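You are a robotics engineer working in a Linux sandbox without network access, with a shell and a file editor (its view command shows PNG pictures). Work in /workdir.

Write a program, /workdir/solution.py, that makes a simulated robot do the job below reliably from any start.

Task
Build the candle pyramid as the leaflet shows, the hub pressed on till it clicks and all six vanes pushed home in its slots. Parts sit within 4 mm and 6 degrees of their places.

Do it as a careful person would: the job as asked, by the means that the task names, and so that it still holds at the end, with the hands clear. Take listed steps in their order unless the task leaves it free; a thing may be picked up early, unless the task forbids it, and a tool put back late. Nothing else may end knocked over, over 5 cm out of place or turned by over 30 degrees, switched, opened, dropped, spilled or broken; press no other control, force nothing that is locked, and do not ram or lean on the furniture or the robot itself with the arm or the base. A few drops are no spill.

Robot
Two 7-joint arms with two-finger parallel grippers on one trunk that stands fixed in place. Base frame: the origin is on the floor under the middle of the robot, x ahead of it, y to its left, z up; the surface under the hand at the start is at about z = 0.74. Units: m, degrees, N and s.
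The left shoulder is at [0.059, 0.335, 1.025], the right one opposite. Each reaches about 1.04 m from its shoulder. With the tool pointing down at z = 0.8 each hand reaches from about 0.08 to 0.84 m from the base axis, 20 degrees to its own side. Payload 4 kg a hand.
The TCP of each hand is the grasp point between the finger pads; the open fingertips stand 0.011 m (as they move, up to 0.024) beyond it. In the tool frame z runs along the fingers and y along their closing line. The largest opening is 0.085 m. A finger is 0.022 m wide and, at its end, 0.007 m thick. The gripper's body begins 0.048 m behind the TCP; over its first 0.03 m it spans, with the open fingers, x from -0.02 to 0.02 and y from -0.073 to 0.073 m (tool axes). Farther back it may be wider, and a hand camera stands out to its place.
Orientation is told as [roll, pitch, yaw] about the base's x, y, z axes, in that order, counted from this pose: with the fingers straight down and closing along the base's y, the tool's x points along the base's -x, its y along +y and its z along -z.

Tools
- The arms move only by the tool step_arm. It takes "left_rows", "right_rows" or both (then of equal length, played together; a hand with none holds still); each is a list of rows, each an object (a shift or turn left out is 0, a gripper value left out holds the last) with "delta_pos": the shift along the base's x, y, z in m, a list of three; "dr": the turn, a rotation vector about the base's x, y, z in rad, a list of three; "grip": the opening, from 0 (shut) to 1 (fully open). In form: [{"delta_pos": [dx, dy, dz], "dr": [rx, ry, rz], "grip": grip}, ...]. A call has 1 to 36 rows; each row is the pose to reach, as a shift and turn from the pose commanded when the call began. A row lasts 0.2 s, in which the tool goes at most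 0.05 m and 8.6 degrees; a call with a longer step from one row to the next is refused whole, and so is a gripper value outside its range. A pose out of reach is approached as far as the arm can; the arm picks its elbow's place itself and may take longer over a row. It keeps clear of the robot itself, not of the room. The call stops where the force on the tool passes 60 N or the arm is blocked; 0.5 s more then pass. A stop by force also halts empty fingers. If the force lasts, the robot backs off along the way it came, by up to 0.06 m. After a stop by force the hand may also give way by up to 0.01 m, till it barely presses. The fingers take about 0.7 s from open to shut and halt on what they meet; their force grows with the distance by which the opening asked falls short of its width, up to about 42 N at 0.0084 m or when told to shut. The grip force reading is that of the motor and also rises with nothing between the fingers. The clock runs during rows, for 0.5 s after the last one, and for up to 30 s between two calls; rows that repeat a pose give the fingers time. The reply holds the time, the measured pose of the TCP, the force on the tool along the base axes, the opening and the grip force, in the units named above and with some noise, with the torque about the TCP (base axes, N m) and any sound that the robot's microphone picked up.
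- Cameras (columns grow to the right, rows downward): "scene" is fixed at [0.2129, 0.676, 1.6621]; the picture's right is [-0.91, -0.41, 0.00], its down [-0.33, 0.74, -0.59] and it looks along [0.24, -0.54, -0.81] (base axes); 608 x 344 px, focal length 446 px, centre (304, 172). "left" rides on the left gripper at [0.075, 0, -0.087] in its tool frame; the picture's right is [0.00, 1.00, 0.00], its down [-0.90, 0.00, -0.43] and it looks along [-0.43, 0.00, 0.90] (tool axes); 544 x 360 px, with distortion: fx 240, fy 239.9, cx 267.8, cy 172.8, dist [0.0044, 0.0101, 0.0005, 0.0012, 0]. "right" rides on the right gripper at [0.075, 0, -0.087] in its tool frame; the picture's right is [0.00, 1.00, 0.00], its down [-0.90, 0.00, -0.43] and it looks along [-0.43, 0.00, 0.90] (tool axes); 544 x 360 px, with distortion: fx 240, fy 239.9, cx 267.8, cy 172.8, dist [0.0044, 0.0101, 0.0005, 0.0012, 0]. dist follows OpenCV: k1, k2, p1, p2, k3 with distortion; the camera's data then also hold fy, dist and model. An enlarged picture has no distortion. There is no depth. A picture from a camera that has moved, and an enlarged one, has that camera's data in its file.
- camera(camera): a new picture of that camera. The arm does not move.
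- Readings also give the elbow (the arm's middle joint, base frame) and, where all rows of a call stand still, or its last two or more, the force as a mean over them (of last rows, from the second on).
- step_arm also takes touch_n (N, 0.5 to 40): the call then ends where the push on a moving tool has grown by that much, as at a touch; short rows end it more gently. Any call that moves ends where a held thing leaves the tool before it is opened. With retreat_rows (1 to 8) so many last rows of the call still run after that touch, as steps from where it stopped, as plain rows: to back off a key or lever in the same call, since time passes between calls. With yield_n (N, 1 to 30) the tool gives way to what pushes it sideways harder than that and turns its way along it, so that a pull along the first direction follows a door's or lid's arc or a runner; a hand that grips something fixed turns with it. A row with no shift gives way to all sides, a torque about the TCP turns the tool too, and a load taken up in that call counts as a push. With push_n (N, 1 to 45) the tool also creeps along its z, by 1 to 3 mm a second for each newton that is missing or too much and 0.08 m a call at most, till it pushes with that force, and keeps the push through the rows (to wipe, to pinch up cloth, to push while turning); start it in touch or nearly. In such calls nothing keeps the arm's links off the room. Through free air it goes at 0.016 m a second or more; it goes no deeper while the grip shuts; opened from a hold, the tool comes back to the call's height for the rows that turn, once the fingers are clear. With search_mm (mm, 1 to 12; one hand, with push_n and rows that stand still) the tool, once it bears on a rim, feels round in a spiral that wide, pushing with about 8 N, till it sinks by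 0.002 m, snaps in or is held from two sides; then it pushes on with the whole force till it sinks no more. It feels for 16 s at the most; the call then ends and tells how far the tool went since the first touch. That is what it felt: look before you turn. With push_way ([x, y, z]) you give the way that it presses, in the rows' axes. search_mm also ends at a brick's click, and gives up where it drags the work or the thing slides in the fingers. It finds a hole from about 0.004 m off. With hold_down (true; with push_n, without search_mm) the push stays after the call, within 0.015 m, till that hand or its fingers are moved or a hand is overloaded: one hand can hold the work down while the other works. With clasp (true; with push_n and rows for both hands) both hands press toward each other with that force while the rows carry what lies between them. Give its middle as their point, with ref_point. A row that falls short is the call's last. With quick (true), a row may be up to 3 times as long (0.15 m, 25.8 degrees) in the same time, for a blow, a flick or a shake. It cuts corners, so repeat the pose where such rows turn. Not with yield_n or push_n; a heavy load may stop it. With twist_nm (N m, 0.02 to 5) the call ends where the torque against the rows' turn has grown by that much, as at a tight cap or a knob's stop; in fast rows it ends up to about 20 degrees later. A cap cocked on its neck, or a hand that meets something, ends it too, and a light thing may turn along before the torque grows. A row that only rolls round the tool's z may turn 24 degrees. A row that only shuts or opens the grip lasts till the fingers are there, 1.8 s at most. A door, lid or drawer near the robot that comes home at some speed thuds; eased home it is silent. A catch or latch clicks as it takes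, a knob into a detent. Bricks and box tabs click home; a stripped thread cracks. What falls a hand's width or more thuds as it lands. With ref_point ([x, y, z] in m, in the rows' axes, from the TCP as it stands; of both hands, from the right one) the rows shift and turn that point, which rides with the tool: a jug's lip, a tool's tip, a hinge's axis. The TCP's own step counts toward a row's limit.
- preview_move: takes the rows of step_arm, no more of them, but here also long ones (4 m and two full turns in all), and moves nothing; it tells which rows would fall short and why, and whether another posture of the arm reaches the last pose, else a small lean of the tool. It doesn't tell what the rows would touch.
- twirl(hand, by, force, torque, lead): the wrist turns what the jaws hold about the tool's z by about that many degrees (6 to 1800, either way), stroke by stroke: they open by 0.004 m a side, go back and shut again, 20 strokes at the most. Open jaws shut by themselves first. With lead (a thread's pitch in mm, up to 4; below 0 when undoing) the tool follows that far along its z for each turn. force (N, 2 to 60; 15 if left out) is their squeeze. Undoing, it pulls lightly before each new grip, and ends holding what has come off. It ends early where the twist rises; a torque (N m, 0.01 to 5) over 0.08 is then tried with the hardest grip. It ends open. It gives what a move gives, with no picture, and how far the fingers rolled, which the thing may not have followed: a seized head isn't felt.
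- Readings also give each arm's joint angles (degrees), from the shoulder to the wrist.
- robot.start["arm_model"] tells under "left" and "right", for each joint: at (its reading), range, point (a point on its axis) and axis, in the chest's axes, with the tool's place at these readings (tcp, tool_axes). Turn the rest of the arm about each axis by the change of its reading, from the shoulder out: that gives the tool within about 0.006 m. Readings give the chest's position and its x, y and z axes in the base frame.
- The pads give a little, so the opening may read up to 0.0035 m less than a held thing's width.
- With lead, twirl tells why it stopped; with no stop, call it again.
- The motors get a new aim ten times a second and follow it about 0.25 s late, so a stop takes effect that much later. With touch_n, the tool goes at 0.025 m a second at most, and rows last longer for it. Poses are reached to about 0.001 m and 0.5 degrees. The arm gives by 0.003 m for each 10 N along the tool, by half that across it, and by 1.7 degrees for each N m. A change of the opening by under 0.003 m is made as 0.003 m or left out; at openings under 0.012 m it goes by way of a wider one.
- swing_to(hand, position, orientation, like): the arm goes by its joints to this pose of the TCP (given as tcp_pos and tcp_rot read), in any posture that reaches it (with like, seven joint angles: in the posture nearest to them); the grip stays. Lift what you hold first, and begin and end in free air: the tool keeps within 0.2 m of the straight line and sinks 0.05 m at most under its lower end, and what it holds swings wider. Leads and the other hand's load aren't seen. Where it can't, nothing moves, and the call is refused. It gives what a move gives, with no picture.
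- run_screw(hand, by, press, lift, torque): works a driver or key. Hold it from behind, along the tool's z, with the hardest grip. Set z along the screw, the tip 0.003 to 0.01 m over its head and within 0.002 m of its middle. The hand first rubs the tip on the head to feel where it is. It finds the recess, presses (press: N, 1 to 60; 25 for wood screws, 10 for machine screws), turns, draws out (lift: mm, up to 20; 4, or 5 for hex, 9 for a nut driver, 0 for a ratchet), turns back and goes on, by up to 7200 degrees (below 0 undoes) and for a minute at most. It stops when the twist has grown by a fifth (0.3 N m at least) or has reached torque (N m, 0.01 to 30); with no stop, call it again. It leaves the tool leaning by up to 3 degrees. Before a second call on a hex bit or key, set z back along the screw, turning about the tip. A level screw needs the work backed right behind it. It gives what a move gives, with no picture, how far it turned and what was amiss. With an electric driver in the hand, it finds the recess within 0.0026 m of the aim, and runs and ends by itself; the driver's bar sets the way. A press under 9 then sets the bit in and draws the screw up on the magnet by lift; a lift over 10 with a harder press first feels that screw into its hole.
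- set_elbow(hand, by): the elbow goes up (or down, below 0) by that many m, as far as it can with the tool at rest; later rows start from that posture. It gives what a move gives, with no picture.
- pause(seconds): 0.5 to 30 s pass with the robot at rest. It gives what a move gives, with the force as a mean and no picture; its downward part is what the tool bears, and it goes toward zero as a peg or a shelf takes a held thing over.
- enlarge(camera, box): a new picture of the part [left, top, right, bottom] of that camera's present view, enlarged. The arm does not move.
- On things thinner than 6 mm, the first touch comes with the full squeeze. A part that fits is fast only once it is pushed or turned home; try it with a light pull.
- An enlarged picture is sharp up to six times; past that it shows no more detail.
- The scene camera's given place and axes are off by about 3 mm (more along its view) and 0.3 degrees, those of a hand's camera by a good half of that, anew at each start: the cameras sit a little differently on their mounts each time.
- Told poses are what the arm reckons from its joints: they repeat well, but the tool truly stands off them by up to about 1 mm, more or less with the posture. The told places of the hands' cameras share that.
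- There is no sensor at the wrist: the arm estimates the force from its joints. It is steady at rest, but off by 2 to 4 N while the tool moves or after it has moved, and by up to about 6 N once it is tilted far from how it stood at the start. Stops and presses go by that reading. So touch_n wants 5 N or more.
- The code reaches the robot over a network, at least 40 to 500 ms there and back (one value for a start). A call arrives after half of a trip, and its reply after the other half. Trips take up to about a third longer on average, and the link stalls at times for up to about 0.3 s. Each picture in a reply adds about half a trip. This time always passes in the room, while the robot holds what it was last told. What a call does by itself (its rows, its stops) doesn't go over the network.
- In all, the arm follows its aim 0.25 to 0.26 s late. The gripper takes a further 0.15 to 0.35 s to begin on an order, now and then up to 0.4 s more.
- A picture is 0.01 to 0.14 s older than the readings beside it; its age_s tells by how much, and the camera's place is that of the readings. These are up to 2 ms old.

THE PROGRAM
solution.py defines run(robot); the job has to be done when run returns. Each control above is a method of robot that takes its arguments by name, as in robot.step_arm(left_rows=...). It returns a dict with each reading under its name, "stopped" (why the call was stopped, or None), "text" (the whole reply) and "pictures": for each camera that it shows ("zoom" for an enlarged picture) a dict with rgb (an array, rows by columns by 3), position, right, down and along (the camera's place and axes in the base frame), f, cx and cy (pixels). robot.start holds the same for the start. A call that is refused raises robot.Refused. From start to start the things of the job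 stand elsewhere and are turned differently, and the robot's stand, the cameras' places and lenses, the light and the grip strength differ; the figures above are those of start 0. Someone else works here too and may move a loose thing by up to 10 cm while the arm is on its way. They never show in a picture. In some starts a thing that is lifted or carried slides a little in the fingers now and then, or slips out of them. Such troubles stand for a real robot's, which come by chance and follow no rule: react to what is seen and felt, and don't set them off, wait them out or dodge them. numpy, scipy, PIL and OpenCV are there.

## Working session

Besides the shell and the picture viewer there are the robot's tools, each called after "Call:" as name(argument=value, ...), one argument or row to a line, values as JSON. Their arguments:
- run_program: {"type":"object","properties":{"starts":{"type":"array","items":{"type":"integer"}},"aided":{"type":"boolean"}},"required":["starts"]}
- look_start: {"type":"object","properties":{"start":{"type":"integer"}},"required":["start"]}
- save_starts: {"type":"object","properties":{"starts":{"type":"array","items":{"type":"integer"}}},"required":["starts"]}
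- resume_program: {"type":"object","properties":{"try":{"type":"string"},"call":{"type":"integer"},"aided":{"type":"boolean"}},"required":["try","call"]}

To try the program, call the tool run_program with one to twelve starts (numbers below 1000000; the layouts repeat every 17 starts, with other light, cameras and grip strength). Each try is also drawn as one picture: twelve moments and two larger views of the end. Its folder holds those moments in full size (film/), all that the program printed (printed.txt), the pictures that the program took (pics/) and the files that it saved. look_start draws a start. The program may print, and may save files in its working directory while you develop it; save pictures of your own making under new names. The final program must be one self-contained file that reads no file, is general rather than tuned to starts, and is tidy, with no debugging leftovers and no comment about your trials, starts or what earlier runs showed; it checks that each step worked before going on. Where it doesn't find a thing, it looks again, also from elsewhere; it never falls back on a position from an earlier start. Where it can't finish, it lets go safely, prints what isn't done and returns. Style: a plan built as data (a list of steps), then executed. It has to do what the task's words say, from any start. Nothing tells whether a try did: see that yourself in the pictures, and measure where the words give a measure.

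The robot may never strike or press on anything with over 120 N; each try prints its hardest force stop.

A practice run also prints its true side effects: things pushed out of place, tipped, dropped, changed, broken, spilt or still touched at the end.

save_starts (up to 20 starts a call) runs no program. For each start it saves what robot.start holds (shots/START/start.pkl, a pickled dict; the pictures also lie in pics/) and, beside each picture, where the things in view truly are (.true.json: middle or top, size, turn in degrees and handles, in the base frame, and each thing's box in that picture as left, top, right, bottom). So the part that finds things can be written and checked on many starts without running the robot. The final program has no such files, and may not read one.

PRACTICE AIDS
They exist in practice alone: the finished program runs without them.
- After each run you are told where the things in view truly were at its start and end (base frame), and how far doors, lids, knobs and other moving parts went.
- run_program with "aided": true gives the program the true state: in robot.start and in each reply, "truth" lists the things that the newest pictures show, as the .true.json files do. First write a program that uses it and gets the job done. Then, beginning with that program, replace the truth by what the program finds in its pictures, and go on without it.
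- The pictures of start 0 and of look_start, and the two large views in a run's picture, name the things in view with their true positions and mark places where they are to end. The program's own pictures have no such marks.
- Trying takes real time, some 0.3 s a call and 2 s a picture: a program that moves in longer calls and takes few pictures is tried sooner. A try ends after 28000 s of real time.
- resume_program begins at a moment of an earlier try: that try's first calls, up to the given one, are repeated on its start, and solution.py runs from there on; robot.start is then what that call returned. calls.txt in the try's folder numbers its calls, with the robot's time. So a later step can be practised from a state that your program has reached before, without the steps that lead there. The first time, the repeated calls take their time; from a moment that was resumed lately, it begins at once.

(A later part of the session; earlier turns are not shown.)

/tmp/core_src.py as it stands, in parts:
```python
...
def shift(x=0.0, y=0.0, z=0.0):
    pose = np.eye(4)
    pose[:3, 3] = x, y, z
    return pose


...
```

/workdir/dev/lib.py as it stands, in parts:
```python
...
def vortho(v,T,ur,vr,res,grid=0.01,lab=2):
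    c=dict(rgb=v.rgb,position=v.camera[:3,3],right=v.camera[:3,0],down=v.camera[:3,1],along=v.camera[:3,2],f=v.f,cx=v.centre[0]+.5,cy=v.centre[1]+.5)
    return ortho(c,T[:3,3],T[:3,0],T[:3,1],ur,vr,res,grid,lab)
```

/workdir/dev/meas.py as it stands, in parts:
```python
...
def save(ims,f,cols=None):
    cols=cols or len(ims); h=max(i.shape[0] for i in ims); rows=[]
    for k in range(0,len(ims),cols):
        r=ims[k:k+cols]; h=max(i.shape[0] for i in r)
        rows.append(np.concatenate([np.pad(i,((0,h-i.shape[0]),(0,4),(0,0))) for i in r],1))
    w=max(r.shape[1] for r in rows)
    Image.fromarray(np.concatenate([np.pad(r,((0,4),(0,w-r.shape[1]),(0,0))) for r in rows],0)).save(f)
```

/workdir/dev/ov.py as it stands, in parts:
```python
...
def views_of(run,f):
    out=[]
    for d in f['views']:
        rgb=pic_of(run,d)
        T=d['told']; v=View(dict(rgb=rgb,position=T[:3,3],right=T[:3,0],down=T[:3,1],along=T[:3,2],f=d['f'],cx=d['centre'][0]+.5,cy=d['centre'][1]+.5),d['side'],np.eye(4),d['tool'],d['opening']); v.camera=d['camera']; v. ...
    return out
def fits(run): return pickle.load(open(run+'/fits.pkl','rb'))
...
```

```bash
cd /workdir && cat > dev/lf.sh <<'EOF'
#!/bin/bash
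sed -E 's/ c[0-9]+\]/]/; s/ q \[[-0-9 ]*\]//; s/views \[[0-9, ]*\] //; s/ +/ /g; s/\[ /[/g; s/step_arm //; s/the force on the tool changed.*/TOUCH/' /workdir/runs/$1/log.txt | sed -n "/${2:-.}/,${3:-\$}p" | cut -c1-190
EOF
chmod +x dev/lf.sh; dev/lf.sh 014_start0; cd dev; python3 ov.py 014_start0 vane hub
```

```text
[322 0s] ===== STEP vane
[323 669s] . right 1 0.24705882352941172 [0.3951, 0.0404, 1.0398] [0.0, 0.2, -141.7] F [-1.6, 0.7, -0.6] w 0.0211 
[324 672s] . right 12 [0.4445, -0.3576, 0.8615] [0.2, 18.3, -91.5] F [0.9, 0.7, 1.4] w 0.0211 
[325 672s] fit vane q 0.82 n 133 moved [-0.3 1.93 0.59] [-0.2 -0.14 -0.07] -> [447.63 -253.74 762.87] tilt 90.2@179 yaw -91.5
[326 674s] . right 3 [0.4461, -0.3466, 0.8354] [0.2, 17.8, -91.0] F [-0.6, 0.5, 0.5] w 0.0211 
[327 676s] . right 4 {'touch_n': 10} [0.4451, -0.3335, 0.7955] [0.2, 17.8, -91.5] F [0.3, 0.0, 1.1] w 0.0211 
[328 678s] . right 1 0.0 [0.4452, -0.3335, 0.7956] [0.2, 17.8, -91.5] F [0.3, 0.1, 1.2] w 0.0031 
[329 679s] . right 6 [0.4453, -0.3337, 0.8311] [0.3, 17.8, -91.5] F [-0.1, -1.1, 0.7] w 0.0031 
[329 679s] station -108.99957527523117 0.5637519763910903 [376.99 -53.52 972.47] tilt 51.3@-56 yaw -129.6
[329 679s] strain [2.68 0.04] 14.999955351008964
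[330 681s] . left 1 0.4235294117647058 [0.453, 0.4728, 1.176] [0.0, 0.3, 119.8] F [0.6, 2.9, 1.0] w 0.0363 
[331 686s] . left 21 [0.3961, 0.0407, 1.0444] [0.0, 0.3, -34.2] F [0.6, -0.5, 1.8] w 0.0363 
[332 686s] fit hub q 0.90 n 433 moved [-1.05 -0.45 -0.54] [0.06 0.13 0.5 ] -> [394.75 40.63 946.11] tilt 0.0@-115 yaw -3.5
[333 687s] . left 3 [0.3948, 0.0406, 1.0258] [0.2, -0.5, -34.0] F [1.6, 1.2, 1.9] w 0.0363 
[334 690s] . left 4 {'touch_n': 8} [0.3948, 0.0407, 0.9939] [-0.3, 0.5, -33.8] F [1.6, -1.6, 1.2] w 0.0363 
[335 691s] . left 1 0.0 [0.3945, 0.041, 0.9944] [-0.2, 0.2, -33.8] F [0.9, -1.3, 1.8] w 0.018 
[336 692s] . left 4 [0.395, 0.0401, 0.9947] [-0.2, 0.4, -18.6] F [0.0, 0.2, 1.0] w 0.018 
[337 692s] fit hub q 0.80 n 401 moved [-0.31 -0.33 0.21] [0.23 0.07 0.33] -> [394.72 39.99 946.32] tilt 0.3@-76 yaw 11.8
[338 697s] . right 17 [0.3652, -0.0925, 0.9714] [-49.0, 19.5, -129.0] F [-0.7, -2.7, 0.3] w 0.0031 
[339 697s] fit vane q 0.55 n 111 moved [0.54 0.48 0.52] [0.05 -0.75 -0.45] -> [380.12 -7.89 959.62] tilt 45.3@162 yaw -108.7
[339 697s] fit hub q 0.84 n 68 moved [0.78 0.42 1.58] [-0.11 0.34 -0.42] -> [395.35 40.36 947.9 ] tilt 0.4@-21 yaw 11.4
[339 697s] hover right rel [39.39 -0.14 -1.35] [0.77 0.29 -0.44]
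[340 697s] fit vane q 0.49 n 144 moved [-1.64 0.26 -1.35] [0.34 1.66 -0.4 ] -> [377.91 -8.1 957.29] tilt 43.0@161 yaw -108.7
[340 697s] fit hub q 0.81 n 219 moved [-0.06 0.07 0.02] [0.06 0.05 0.03] -> [394.63 40.09 946.33] tilt 0.3@-70 yaw 11.9
[340 697s] hover left rel [39.74 -1.8 -0.48] [-1.82 -0.53 -0.22]
[341 699s] . right 2 [0.3685, -0.0803, 0.9732] [-49.5, 18.7, -129.3] F [-1.4, -2.1, 0.0] w 0.0031 
[342 699s] fit vane q 0.52 n 116 moved [0.37 0.29 0.56] [0.35 -0.48 -0.24] -> [384.01 4.42 961.73] tilt 45.0@161 yaw -109.1
[342 699s] fit hub q 0.72 n 94 moved [0.09 -0.17 0.63] [0.08 0.02 0.03] -> [395.43 40.22 948.53] tilt 0.5@-29 yaw 11.4
[342 699s] near right rel [26.35 0.65 0.01] [0.44 -0.11 -0.61]
[343 699s] fit vane q 0.51 n 173 moved [-2.95 -0.84 -1.94] [0.83 0.17 0.77] -> [379.8 3.59 959.46] tilt 44.2@163 yaw -108.1
[343 699s] fit hub q 0.79 n 233 moved [-0.88 -0.34 -1.47] [0.11 -0.14 0.16] -> [394.53 40.07 946.43] tilt 0.4@-46 yaw 11.6
[343 699s] near left rel [28.02 -1.54 2.02] [-0.47 0.62 -0.1 ]
[344 700s] . right 2 [0.3701, -0.0765, 0.9731] [-49.6, 18.2, -128.9] F [0.1, -1.9, 0.0] w 0.0031 
[345 700s] fit vane q 0.52 n 142 moved [-0.11 -0.12 0.25] [-0.14 0.23 -0.21] -> [384.97 8.09 961.09] tilt 44.5@161 yaw -108.8
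[345 700s] fit hub q 0.70 n 106 moved [0.13 0.09 -0.1 ] [0.01 -0.06 0.1 ] -> [395.58 40.32 948.43] tilt 0.4@-34 yaw 11.5
[345 700s] near right rel [22.7 -0.01 -0.08] [-0.06 -0.5 -0.05]
[346 700s] fit vane q 0.51 n 179 moved [-2.86 -0.46 -1.91] [0.14 2. 0.58] -> [381.51 7.98 958.67] tilt 42.8@161 yaw -108.1
[346 700s] fit hub q 0.78 n 241 moved [-0.96 -0.17 -2. ] [0.07 -0.19 0.2 ] -> [394.56 40.08 946.53] tilt 0.4@-54 yaw 11.6
[346 700s] near left rel [23.32 -2.04 1.27] [-1.93 -0.31 0.71]
[347 702s] . right 13 {'touch_n': 6} [0.3723, -0.0714, 0.9735] [-49.7, 18.2, -128.8] F [0.3, -2.6, 0.3] w 0.0031 stopped in row 5 (right hand): TOUCH
[347 702s] touch [17.19 0.49 0.07]
[348 702s] fit vane q 0.51 n 141 moved [1.41 0.83 1.24] [1.32 -0.66 -1.52] -> [389.7 13.58 964.17] tilt 44.6@161 yaw -110.2
[348 702s] fit hub q 0.68 n 117 moved [0.37 1.73 0.06] [-0.13 -0.05 0.19] -> [395.98 41.99 948.49] tilt 0.3@-20 yaw 11.7
[348 702s] touch right rel [17.75 4.08 0.04] [-0.03 -0.47 -2.3 ]
[349 702s] fit vane q 0.50 n 176 moved [-2.93 -0.07 -1.96] [0.26 1.57 0.91] -> [383.22 13.43 959.37] tilt 42.9@162 yaw -107.8
[349 702s] fit hub q 0.77 n 249 moved [-0.42 1.05 -1.91] [-0.15 -0.07 0.22] -> [395.19 41.3 946.51] tilt 0.3@-18 yaw 11.8
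[349 702s] touch left rel [19.02 -1.88 1.95] [-1.83 0. 0.6 ]
[349 702s] END
```

View /workdir/pics/m.png

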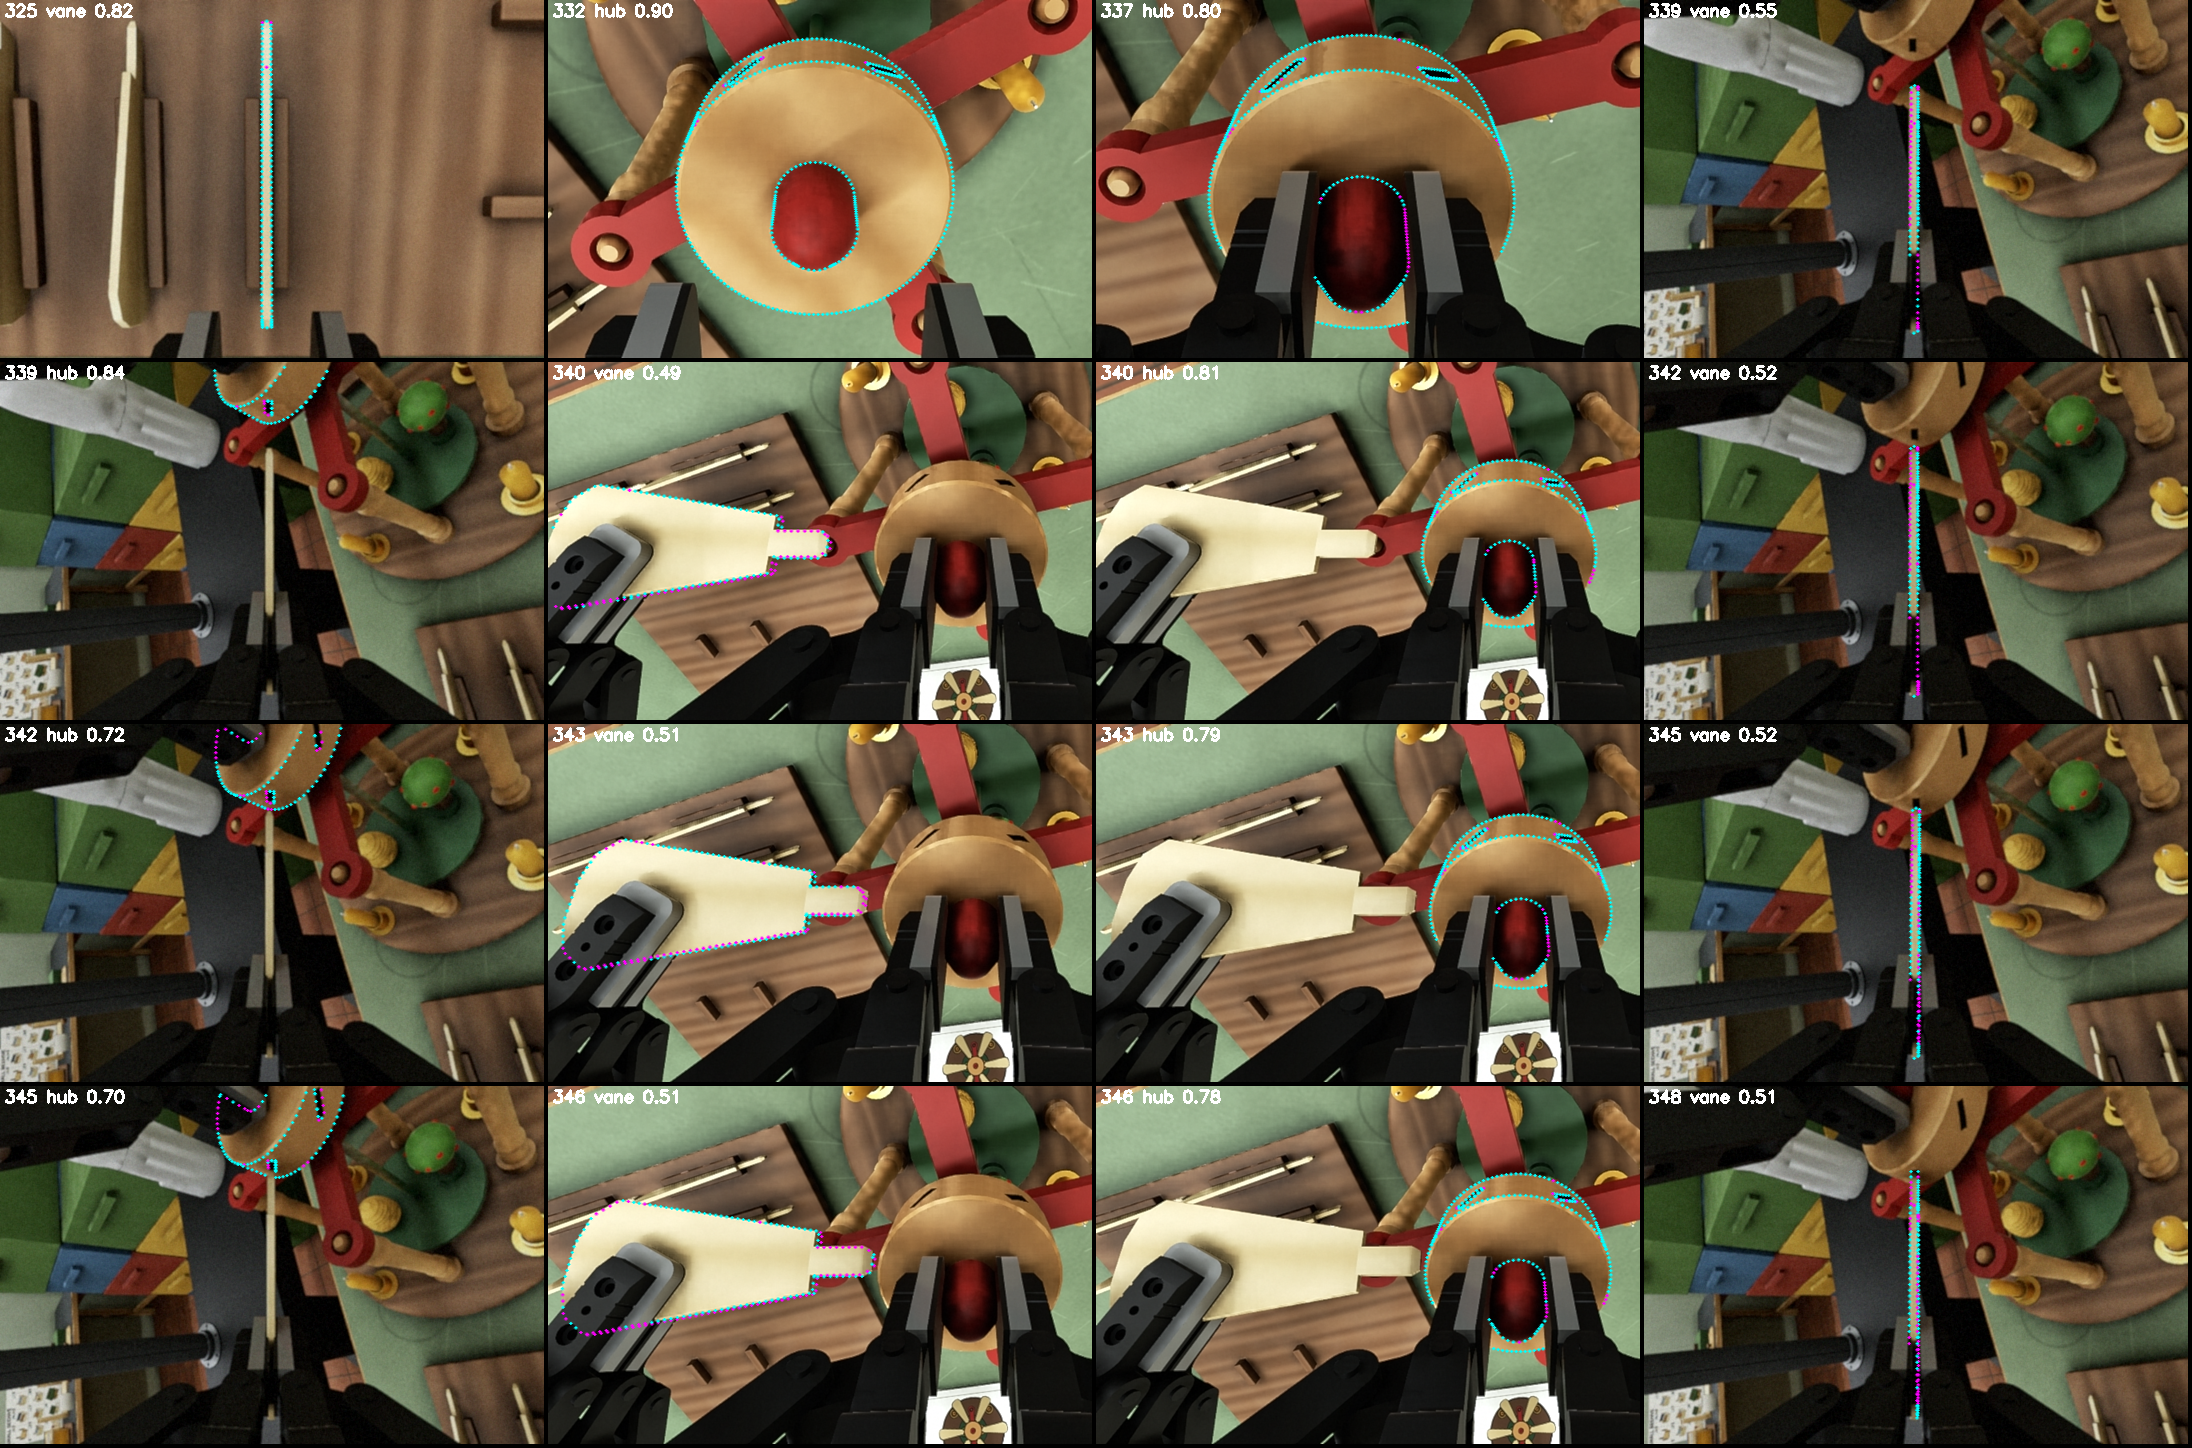

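```bash
cd /workdir/dev; cat > o5.py <<'EOF'
from ov import *
run='/workdir/runs/014_start0'; F={(f['call'],f['kind']):f for f in fits(run)}; ims=[]
for c in (346,349):
    f=F[c,'vane']; v=views_of(run,f)[0]; ims.append(vortho(v,f['pose']@shift(0,0,0.0015),(-0.012,0.112),(-0.03,0.03),0.00015,0.005,2))
for c,box in ((325,(200,0,330,140)),(339,(210,20,340,160)),(345,(210,30,340,170)),(348,(210,30,340,170))):
    v=views_of(run,F[c,'vane'])[0]; ims.append(cv2.resize(v.rgb[box[1]:box[3],box[0]:box[2]],None,fx=3.1,fy=3.1,interpolation=cv2.INTER_CUBIC))
ims=[np.concatenate(ims[:2],1),np.concatenate(ims[2:],1)]
save(ims,'/workdir/pics/m.png',1)
EOF
python3 o5.py
```

```text
(no output)
```

```bash
cd /workdir && wc -l src/*.py dev/*.py && ls runs | tail -20
```

```text
   292 src/s1_geometry.py
   120 src/s2_shapes.py
   224 src/s3_fit.py
   183 src/s4_search.py
   224 src/s5_arms.py
   233 src/s6_cell.py
   296 src/s7_job.py
    40 dev/base.py
    11 dev/dbg.py
    15 dev/dbg2.py
    65 dev/e3.py
    27 dev/e4.py
    27 dev/e5.py
    59 dev/fake.py
    17 dev/fake0.py
    39 dev/kin0.py
    40 dev/lib.py
    38 dev/meas.py
     9 dev/o2.py
    10 dev/o3.py
    13 dev/o4.py
     8 dev/o5.py
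    25 dev/ov.py
     4 dev/prof.py
    16 dev/r1.py
    22 dev/r2.py
    29 dev/r3.py
    35 dev/refine.py
    13 dev/t1.py
    13 dev/t10.py
    11 dev/t11.py
     5 dev/t12.py
    47 dev/t2.py
    27 dev/t3.py
     9 dev/t4.py
    32 dev/t5.py
    26 dev/t6.py
    27 dev/t7.py
     7 dev/t8.py
     6 dev/t9.py
    83 dev/wrap.py
     9 dev/x1.py
    41 dev/x2.py
  2477 total
008_start17
008_start18
008_start19
008_start20
008_start21
008_start22
008_start23
008_start24
008_start25
009_start0
009_start23
010_start0
010_start23
011_start0
011_start18
011_start21
012_start0
012_start1
013_start0
014_start0
```

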